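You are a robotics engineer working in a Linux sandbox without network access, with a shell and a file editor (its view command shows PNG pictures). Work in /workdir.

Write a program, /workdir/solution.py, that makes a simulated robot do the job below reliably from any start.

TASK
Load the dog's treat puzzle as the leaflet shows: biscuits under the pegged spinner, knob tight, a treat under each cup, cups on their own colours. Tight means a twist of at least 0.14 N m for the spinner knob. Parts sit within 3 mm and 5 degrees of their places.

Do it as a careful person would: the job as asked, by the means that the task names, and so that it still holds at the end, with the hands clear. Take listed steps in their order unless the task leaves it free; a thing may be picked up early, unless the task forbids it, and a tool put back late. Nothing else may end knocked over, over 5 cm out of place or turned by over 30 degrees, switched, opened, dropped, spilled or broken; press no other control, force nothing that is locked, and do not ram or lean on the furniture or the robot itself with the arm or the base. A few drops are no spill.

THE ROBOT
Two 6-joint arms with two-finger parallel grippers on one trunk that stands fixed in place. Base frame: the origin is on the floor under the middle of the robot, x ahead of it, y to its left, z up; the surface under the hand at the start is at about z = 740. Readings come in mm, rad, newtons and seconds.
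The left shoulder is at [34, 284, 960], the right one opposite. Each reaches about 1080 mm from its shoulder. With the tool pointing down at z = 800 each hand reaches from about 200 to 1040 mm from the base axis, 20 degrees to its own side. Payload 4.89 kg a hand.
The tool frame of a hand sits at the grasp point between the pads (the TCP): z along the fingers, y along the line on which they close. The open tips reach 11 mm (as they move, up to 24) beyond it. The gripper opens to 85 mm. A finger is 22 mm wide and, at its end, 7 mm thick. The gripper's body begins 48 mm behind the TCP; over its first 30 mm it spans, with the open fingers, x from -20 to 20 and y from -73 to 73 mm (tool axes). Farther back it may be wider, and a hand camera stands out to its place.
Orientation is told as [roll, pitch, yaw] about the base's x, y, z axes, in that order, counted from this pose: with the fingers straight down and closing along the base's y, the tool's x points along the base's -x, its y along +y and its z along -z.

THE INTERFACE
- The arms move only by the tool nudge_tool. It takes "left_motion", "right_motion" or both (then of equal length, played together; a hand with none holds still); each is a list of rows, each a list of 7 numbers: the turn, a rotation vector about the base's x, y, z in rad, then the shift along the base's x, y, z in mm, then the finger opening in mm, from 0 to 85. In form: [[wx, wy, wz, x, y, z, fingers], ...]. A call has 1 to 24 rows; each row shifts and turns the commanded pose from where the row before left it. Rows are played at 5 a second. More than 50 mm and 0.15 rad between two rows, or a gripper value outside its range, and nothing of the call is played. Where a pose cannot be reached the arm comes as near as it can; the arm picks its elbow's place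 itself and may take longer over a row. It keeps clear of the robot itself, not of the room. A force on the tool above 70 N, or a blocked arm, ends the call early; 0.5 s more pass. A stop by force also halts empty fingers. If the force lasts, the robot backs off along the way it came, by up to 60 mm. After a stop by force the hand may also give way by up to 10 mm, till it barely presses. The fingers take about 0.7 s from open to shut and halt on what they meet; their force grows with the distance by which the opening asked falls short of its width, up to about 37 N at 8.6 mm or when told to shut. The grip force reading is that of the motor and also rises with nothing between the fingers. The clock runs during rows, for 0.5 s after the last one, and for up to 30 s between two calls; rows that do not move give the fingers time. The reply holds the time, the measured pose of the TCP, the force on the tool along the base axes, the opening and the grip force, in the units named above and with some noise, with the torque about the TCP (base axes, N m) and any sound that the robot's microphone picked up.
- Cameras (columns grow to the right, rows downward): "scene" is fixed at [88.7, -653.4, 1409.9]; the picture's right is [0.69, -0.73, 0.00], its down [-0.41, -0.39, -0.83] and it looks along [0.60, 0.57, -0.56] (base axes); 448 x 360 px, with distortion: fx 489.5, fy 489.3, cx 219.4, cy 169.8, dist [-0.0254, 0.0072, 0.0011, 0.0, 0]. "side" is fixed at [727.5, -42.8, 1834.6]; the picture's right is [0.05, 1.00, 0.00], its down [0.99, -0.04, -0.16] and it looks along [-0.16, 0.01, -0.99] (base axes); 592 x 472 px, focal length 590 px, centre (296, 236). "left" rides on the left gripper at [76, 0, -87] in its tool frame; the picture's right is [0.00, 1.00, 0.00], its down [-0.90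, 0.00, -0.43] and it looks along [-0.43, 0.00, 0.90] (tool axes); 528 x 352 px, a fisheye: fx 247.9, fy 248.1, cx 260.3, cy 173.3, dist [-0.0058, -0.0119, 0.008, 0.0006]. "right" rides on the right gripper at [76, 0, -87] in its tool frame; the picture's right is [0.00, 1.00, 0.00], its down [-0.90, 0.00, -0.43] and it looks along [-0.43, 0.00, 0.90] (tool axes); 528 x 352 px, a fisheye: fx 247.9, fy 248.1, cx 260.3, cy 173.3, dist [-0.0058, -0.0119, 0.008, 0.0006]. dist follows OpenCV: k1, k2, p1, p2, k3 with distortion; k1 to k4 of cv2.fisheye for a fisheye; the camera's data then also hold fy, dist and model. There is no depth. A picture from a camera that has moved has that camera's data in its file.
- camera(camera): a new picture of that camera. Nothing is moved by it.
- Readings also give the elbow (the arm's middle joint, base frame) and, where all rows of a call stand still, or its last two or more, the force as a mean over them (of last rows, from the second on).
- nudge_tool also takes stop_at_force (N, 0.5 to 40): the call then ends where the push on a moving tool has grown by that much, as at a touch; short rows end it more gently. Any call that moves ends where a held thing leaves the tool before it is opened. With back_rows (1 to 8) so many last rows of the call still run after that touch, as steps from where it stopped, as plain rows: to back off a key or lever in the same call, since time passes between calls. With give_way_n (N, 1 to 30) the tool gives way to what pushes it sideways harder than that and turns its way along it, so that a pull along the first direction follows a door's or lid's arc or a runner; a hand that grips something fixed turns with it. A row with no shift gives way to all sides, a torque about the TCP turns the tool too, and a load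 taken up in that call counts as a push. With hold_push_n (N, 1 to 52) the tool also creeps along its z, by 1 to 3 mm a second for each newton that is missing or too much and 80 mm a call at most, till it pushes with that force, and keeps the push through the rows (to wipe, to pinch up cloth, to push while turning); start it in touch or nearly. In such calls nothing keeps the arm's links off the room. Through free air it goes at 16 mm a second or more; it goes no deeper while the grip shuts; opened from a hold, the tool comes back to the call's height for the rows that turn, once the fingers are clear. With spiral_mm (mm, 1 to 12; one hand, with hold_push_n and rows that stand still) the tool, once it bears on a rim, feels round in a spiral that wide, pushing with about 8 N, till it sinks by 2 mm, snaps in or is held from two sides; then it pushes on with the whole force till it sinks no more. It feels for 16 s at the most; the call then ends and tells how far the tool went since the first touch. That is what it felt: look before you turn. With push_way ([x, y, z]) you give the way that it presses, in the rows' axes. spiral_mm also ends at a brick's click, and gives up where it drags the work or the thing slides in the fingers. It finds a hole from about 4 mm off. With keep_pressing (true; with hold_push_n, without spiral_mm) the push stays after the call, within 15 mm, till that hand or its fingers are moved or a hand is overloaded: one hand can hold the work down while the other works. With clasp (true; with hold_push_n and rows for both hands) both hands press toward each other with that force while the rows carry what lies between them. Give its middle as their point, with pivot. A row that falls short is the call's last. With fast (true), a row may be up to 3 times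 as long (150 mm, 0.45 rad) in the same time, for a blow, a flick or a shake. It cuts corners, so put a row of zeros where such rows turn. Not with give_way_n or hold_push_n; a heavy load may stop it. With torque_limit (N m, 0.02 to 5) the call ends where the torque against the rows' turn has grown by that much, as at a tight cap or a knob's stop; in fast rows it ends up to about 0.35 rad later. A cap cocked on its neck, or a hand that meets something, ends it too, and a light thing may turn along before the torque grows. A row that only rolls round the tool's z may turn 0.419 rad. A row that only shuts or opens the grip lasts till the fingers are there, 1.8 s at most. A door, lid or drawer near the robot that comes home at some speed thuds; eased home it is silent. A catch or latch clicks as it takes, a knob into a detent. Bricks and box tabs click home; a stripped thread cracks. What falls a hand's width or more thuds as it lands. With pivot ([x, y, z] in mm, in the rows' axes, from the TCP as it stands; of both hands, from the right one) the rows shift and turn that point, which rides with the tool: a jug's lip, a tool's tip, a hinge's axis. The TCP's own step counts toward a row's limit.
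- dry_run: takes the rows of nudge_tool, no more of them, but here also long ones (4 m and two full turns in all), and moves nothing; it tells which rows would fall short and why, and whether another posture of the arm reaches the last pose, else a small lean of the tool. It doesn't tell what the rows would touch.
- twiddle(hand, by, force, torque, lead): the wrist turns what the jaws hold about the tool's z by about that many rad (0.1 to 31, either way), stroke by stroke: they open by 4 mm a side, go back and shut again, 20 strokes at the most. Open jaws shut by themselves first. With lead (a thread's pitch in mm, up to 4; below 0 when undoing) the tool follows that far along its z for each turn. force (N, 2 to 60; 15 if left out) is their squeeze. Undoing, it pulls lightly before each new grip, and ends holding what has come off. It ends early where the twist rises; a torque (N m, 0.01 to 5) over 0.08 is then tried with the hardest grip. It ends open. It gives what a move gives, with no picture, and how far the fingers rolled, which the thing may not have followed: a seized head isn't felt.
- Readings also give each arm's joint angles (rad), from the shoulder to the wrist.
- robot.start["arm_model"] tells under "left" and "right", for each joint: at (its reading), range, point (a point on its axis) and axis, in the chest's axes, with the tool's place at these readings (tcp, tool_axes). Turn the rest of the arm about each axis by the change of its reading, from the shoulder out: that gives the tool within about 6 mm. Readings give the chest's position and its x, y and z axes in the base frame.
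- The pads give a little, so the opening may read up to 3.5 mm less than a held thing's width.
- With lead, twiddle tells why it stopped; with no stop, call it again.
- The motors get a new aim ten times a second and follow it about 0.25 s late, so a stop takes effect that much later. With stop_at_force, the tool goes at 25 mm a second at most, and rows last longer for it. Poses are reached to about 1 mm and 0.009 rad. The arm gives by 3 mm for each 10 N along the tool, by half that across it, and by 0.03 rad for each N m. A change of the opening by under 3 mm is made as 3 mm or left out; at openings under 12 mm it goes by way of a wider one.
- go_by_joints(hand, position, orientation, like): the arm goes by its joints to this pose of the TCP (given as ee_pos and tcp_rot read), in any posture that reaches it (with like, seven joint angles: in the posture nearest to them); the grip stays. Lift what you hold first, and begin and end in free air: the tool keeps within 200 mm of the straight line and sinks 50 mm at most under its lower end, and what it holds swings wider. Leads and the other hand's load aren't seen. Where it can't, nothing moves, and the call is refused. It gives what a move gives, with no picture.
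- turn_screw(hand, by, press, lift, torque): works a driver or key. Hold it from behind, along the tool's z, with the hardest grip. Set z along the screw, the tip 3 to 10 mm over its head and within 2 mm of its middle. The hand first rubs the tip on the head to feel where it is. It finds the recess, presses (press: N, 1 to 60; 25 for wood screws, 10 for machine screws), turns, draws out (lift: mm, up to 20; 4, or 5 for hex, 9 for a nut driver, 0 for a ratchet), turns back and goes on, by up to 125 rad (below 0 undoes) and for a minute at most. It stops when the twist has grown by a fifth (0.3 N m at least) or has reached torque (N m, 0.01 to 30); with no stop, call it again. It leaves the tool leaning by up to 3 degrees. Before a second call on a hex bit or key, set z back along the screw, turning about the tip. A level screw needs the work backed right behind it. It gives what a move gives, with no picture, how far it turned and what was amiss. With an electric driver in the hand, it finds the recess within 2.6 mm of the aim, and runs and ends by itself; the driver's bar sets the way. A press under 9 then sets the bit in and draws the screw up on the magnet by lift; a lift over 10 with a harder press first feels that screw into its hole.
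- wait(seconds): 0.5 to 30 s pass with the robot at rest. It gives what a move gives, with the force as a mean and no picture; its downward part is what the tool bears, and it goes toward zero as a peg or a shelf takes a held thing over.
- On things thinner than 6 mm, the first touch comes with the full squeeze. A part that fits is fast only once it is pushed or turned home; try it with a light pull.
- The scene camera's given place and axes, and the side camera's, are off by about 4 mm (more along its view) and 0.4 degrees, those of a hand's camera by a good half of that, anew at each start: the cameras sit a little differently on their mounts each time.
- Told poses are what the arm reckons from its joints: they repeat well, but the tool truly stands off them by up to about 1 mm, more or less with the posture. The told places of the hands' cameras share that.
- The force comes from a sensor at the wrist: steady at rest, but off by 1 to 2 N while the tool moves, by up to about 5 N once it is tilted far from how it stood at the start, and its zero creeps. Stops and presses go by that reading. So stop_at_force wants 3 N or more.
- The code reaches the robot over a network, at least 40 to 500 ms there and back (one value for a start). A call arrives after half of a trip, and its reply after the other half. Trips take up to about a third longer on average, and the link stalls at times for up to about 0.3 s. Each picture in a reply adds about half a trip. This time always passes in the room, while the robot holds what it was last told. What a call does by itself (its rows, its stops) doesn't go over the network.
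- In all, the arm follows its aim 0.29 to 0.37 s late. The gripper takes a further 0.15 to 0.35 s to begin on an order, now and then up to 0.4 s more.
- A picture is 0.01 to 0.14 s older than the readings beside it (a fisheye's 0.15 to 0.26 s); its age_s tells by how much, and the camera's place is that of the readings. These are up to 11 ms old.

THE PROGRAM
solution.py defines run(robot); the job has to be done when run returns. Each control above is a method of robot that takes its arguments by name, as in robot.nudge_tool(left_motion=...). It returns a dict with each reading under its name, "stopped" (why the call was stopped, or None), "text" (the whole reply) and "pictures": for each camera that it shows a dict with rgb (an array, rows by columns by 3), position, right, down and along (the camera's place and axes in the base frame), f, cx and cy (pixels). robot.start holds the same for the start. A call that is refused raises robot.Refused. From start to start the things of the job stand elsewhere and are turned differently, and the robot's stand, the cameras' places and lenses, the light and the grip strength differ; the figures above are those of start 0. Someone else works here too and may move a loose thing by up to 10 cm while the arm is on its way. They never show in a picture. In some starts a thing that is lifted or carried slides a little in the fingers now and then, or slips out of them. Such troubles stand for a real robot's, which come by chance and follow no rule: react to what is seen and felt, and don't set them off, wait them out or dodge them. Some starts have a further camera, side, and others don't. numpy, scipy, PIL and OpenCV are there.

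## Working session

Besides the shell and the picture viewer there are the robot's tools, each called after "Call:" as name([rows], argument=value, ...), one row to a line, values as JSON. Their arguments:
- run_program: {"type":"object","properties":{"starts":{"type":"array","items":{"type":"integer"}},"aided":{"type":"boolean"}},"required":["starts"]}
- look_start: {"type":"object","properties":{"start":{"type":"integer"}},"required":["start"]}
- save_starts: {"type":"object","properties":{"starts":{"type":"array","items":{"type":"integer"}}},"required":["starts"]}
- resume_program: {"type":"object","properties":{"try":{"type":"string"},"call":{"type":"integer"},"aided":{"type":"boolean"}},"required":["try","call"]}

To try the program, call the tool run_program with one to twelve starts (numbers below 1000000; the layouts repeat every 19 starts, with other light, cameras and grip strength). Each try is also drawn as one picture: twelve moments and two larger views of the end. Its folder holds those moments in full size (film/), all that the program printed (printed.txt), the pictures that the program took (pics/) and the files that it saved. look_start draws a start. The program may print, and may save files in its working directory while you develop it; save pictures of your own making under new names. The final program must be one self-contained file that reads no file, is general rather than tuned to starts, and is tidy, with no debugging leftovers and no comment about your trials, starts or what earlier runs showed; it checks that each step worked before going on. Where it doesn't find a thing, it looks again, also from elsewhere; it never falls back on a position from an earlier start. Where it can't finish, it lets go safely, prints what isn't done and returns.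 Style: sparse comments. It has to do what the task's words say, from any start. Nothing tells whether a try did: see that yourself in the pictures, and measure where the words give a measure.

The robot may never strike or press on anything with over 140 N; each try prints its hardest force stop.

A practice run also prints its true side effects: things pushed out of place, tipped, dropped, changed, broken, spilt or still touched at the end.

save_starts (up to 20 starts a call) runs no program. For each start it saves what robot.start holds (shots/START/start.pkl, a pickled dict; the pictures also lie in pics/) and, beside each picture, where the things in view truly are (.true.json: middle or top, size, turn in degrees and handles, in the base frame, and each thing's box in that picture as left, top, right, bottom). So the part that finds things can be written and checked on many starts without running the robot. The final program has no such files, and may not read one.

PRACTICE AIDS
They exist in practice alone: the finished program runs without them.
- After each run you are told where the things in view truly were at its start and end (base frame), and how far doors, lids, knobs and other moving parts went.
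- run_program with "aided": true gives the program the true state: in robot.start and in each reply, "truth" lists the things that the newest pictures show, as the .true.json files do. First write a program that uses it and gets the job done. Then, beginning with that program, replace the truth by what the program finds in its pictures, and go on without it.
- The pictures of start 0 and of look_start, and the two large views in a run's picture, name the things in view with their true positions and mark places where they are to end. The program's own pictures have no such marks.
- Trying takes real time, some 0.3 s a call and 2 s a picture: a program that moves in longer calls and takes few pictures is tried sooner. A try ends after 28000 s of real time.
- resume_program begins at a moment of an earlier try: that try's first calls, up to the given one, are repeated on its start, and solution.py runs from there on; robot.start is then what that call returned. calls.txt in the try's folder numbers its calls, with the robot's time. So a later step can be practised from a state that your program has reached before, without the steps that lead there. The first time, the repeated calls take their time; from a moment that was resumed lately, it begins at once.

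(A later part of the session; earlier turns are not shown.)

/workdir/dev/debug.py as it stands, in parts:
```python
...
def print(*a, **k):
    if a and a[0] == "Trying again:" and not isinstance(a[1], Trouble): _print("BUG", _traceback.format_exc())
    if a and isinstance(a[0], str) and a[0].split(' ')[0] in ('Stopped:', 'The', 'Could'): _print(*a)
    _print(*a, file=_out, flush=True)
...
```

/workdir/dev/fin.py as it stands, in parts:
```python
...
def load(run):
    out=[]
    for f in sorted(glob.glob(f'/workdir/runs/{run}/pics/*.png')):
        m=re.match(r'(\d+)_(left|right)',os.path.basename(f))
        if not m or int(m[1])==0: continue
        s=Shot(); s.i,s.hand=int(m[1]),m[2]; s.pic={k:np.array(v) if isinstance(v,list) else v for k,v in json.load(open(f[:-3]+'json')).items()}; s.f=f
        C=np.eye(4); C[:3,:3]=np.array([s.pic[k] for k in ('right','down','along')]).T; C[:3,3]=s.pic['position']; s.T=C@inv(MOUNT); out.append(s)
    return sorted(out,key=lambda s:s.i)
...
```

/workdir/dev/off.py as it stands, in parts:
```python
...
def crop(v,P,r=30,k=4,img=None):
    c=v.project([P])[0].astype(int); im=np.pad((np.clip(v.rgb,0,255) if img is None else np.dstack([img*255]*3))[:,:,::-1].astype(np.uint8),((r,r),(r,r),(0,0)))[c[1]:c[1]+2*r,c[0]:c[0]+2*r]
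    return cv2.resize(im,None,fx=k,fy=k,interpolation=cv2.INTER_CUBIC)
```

View /workdir/runs/043_start112/film.png

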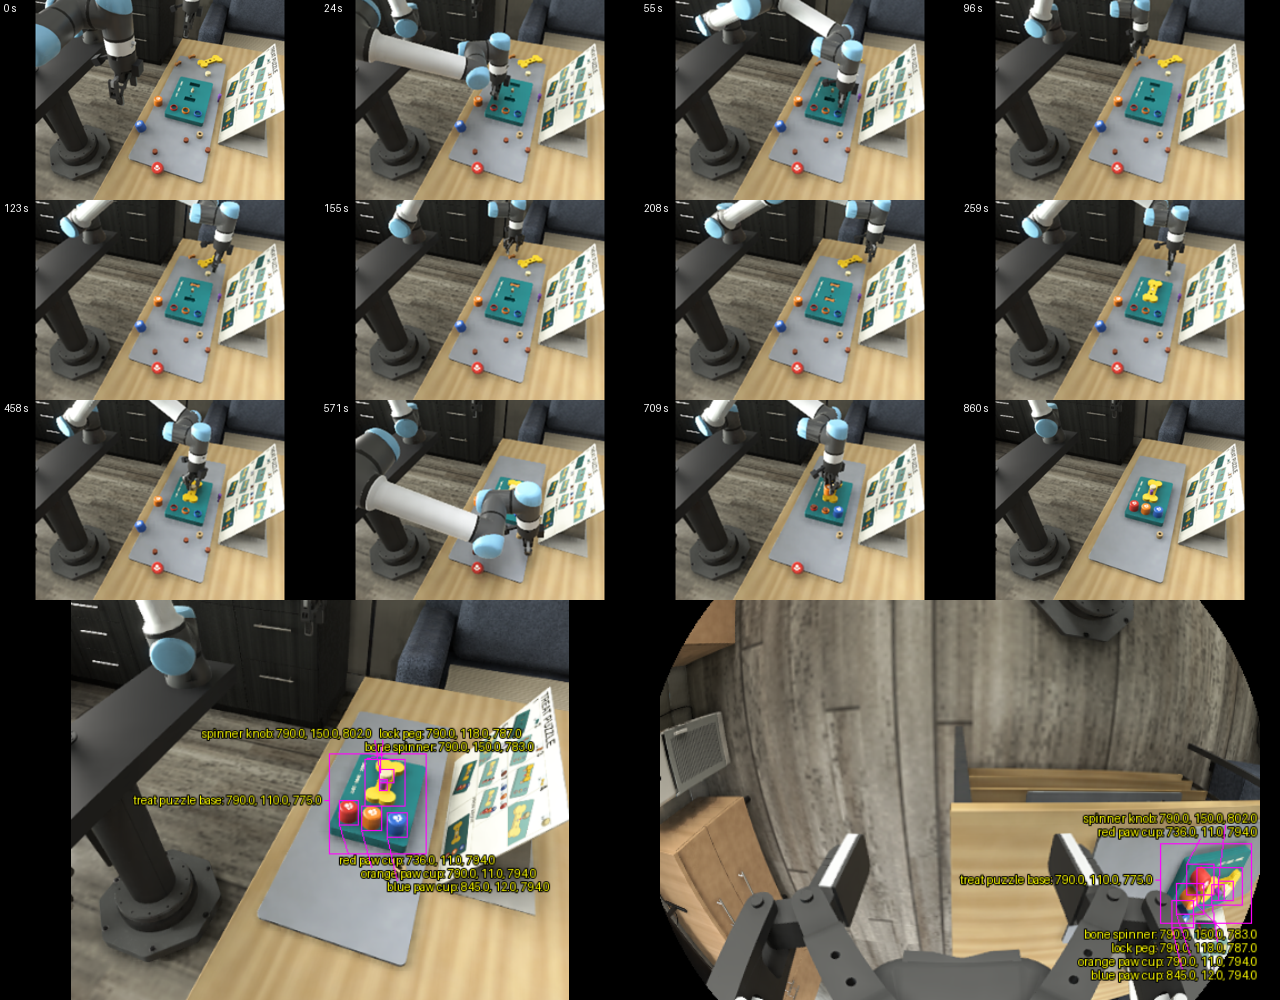

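View /workdir/runs/043_start114/film.png

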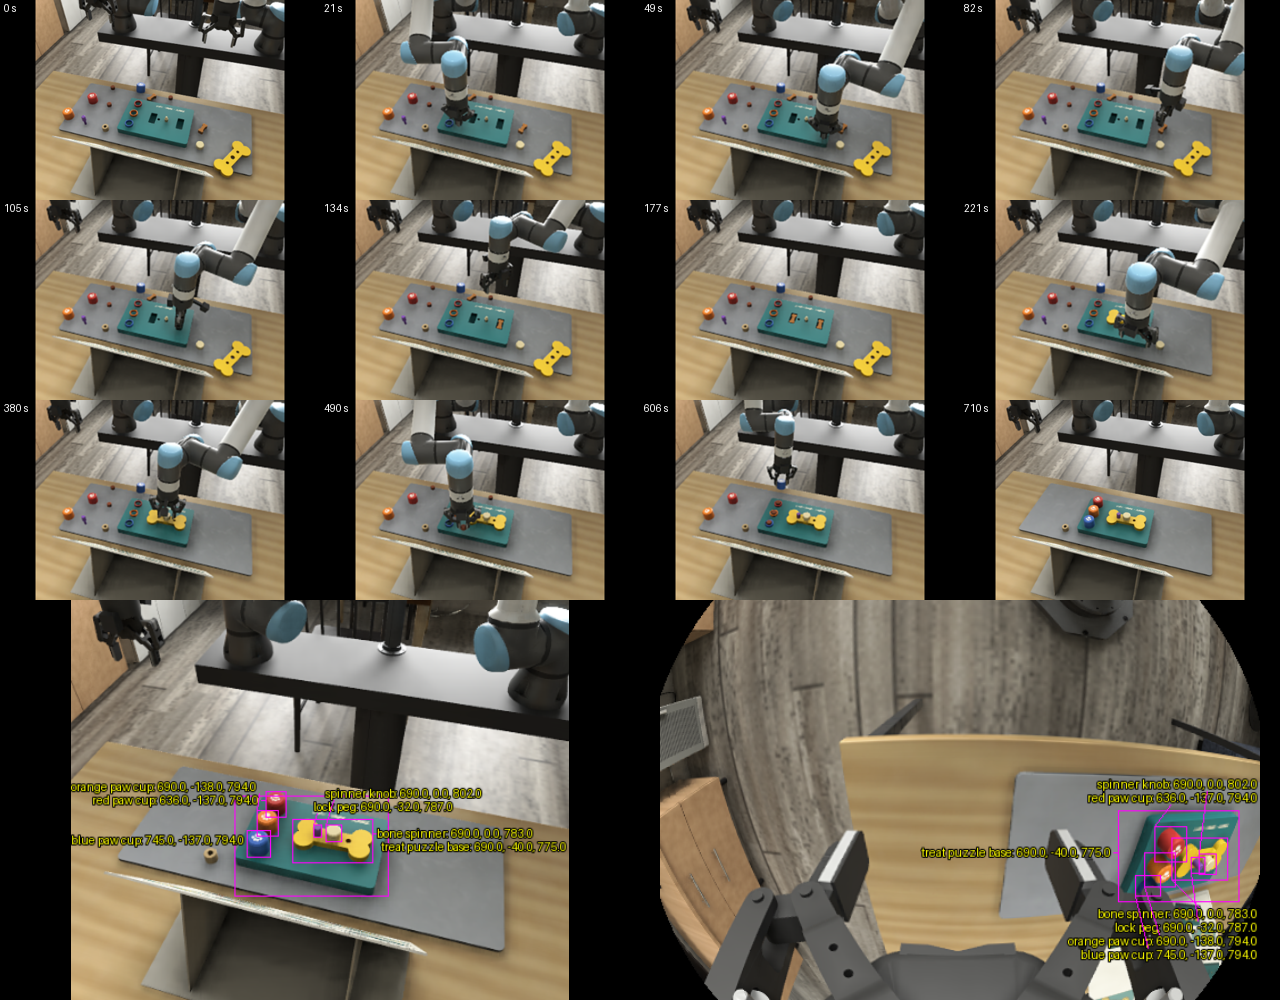

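```bash
cd /workdir; python3 - <<'E'
import json,glob,collections
fs=sorted(glob.glob('shots/*/pics/*.true.json'))
print(len(fs))
c=collections.Counter()
for f in fs:
    d=json.load(open(f))
    items=d if isinstance(d,list) else d.get('things',d)
    if isinstance(items,dict):
        for k in items: c[k]+=1
    else:
        for t in items: c[t.get('name')]+=1
print(c)
E
sed -n 1,40p solution.py; grep -n -i "ring\|spare\|washer" solution.py | head -20; cat runs/043_start112/printed.txt; ls dev | head -100; ls *.png dev/*.png 2>/dev/null | grep -i leaf
```

```text
792
Counter({'round treat': 2376, 'bone biscuit': 1584, 'treat puzzle base': 792, 'bone spinner': 792, 'lock peg': 792, 'red paw cup': 792, 'orange paw cup': 792, 'blue paw cup': 792, 'spinner knob': 792, 'grey feeding mat': 676, 'treat puzzle leaflet': 60})
"""Loads the dog's treat puzzle: biscuits, spinner, knob, peg, treats, cups.

Parts are found with the hand cameras by fitting outline models. Poses are 4x4 matrices in mm.
"""
from functools import lru_cache
from itertools import product

import cv2
import numpy as np
from scipy import ndimage
from scipy.spatial.transform import Rotation

PI = np.pi
UP = np.array([0.0, 0.0, 1.0])
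HANDS = ("left", "right")


class Trouble(Exception):
    """A step did not work, but may be tried again."""


class Hopeless(Exception):
    """The job cannot go on."""


# A degenerate picture or plan counts as a failed step, too.
MISHAPS = (Trouble, ArithmeticError, LookupError, ValueError, cv2.error)


# ---------------------------------------------------------------- geometry

def pose(at=(0, 0, 0), turn=(0, 0, 0)):
    T = np.eye(4)
    T[:3, :3] = Rotation.from_rotvec(np.array(turn, float)).as_matrix()
    T[:3, 3] = at
    return T


def shift(x=0.0, y=0.0, z=0.0):
    return pose((x, y, z))
122:    rings = [lathe([(16.6, 0), (16.6, 8.7), (15.2, 10)], *at) for at in COLLARS]
125:    return Shape([slab] + rings + post, ["base", *collars, "knob", "knob"], marks, 2.5, slab=True)
293:        kernel = cv2.getStructuringElement(cv2.MORPH_ELLIPSE, (scale, scale))
559:        """Spare reach, direction of the arm's plane and the hand's yaw against that plane."""
564:        spare = self.length - norm(w - self.offset * across - self.wrist * unit(np.cross(z, across)))
566:        return spare, out, wrap(yaw - out)
570:        spare, _, yaw = self.posture(T)
573:        cost = np.clip(30 - spare, 0, None) / 12 + 0.15 * yaw ** 2 + 1.5 * lean ** 2 + across / 100
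574:        return np.where((spare > 8) & (abs(yaw) < 2.8 - 0.5 * lean) & (lean < 1.25), cost, np.inf)
588:            spare, out, _ = self.posture(T)
589:            T = shift(np.cos(out) * min(spare - 5, 0), np.sin(out) * min(spare - 5, 0)) @ T
693:        self.maps = [plan] + [cv2.dilate(plan, cv2.getStructuringElement(cv2.MORPH_ELLIPSE, (n, n))) for n in (3, 7, 15)]
748:            ring = apply(self.base, circle(14.5, 9, *at))
749:            collars.append(max(CUPS, key=lambda c: sum((likeness(v.sample(v.project(ring)[None]), c) * v.shows(v.project(ring))).sum() for v in views)))
868:        """Brings the list of loose parts up to date with what the views show."""
876:            ring = thing.at + circle(25, 0, n=8)
877:            plain = sum(v.shows(v.project(ring)).all() and unit(v.eye - thing.at)[2] > 0.75 for v in views)
1023:        """The best way to bring the part to its slot, or else aside to a place where it is easier to take."""
1068:        """A short shift that brings the part into more open ground."""
1112:        """A pose to either side of a hovering one, from which the camera sees past the held part."""
Trying again: the red does not go into its place
The puzzle is loaded.
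build.sh
cam0.py
collect.py
data
debug.py
drops.py
ed.py
ends.py
eng.py
exp1.py
exp2.py
exp3.py
fin.py
final_v2.py
final_v3.py
final_v4.py
gutter.pkl
gutter.py
gutter2.py
hold.pkl
lib0.py
meas.py
mont.py
off.py
p.sh
parts
pics.py
pics2.py
px.pkl
px2.pkl
px2.py
px3.py
px4.py
replay.py
rests.pkl
resume.py
rp.py
runv.py
strip.py
t1.py
t10.py
t11.py
t12.py
t13.py
t14.py
t15.py
t16.py
t17.py
t18.out
t18.py
t19.py
t2.py
t20.py
t21.py
t22.py
t23.py
t24.py
t25.py
t26.py
t27.py
t28.py
t29.py
t3.py
t30.py
t31.py
t32.py
t33.py
t34.py
t35.py
t36.py
t37.py
t38.py
t39.py
t4.py
t40.py
t41.py
t42.py
t43.py
t44.py
t45.py
t46.py
t47.py
t48.py
t49.py
t5.py
t50.py
t51.py
t52.py
t53.py
t54.py
t55.py
t56.py
t57.py
t58.py
t59.py
t6.py
t60.py
t7.py
t8.py
t9.py
```

```bash
cd /workdir; find . /tmp -maxdepth 3 -iname "*leaf*" 2>/dev/null | head; ls runs/043_start112/pics | head -8; python3 - <<'E'
from PIL import Image
im=Image.open('/workdir/runs/043_start112/film/11_860s.png'); print(im.size)
w,h=im.size
im.crop((int(w*0.45),int(h*0.15),w,int(h*0.85))).resize((int(w*0.55*3),int(h*0.7*3)),Image.LANCZOS).save('/tmp/end112_zoom.png')
E
```

```text
000_left.json
000_left.png
000_right.json
000_right.png
000_scene.json
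000_scene.png
000_side.json
000_side.png
(640, 400)
```

View /tmp/end112_zoom.png

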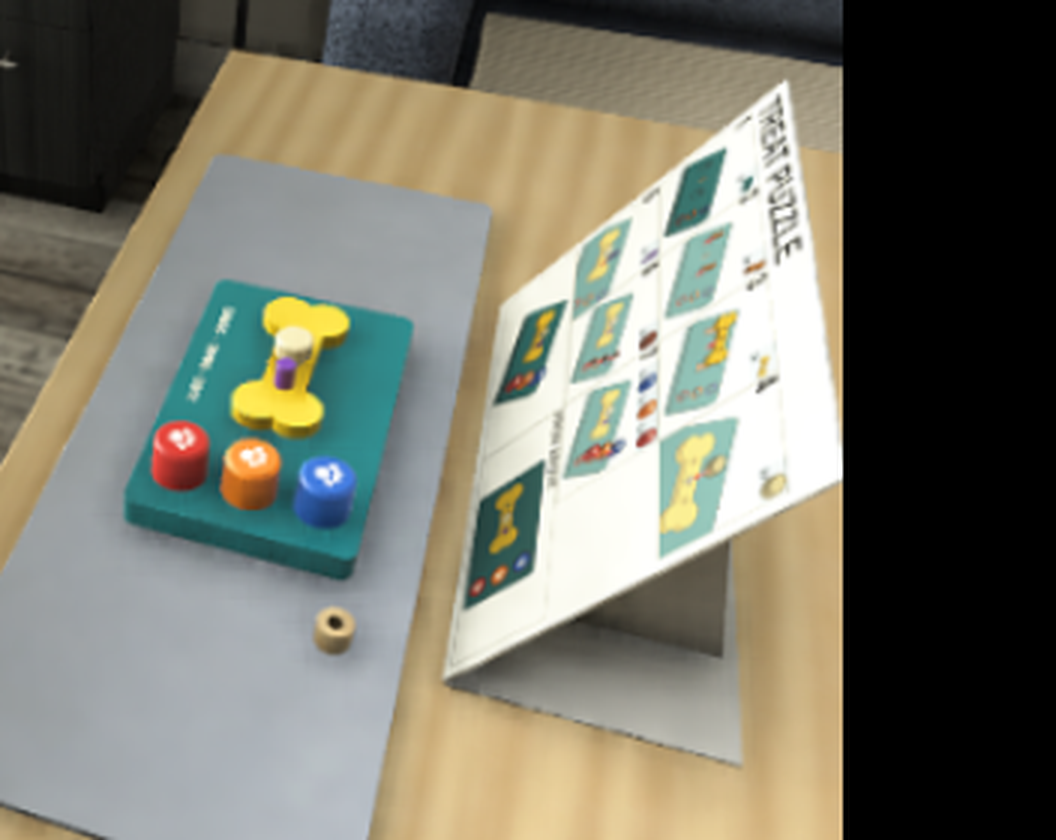

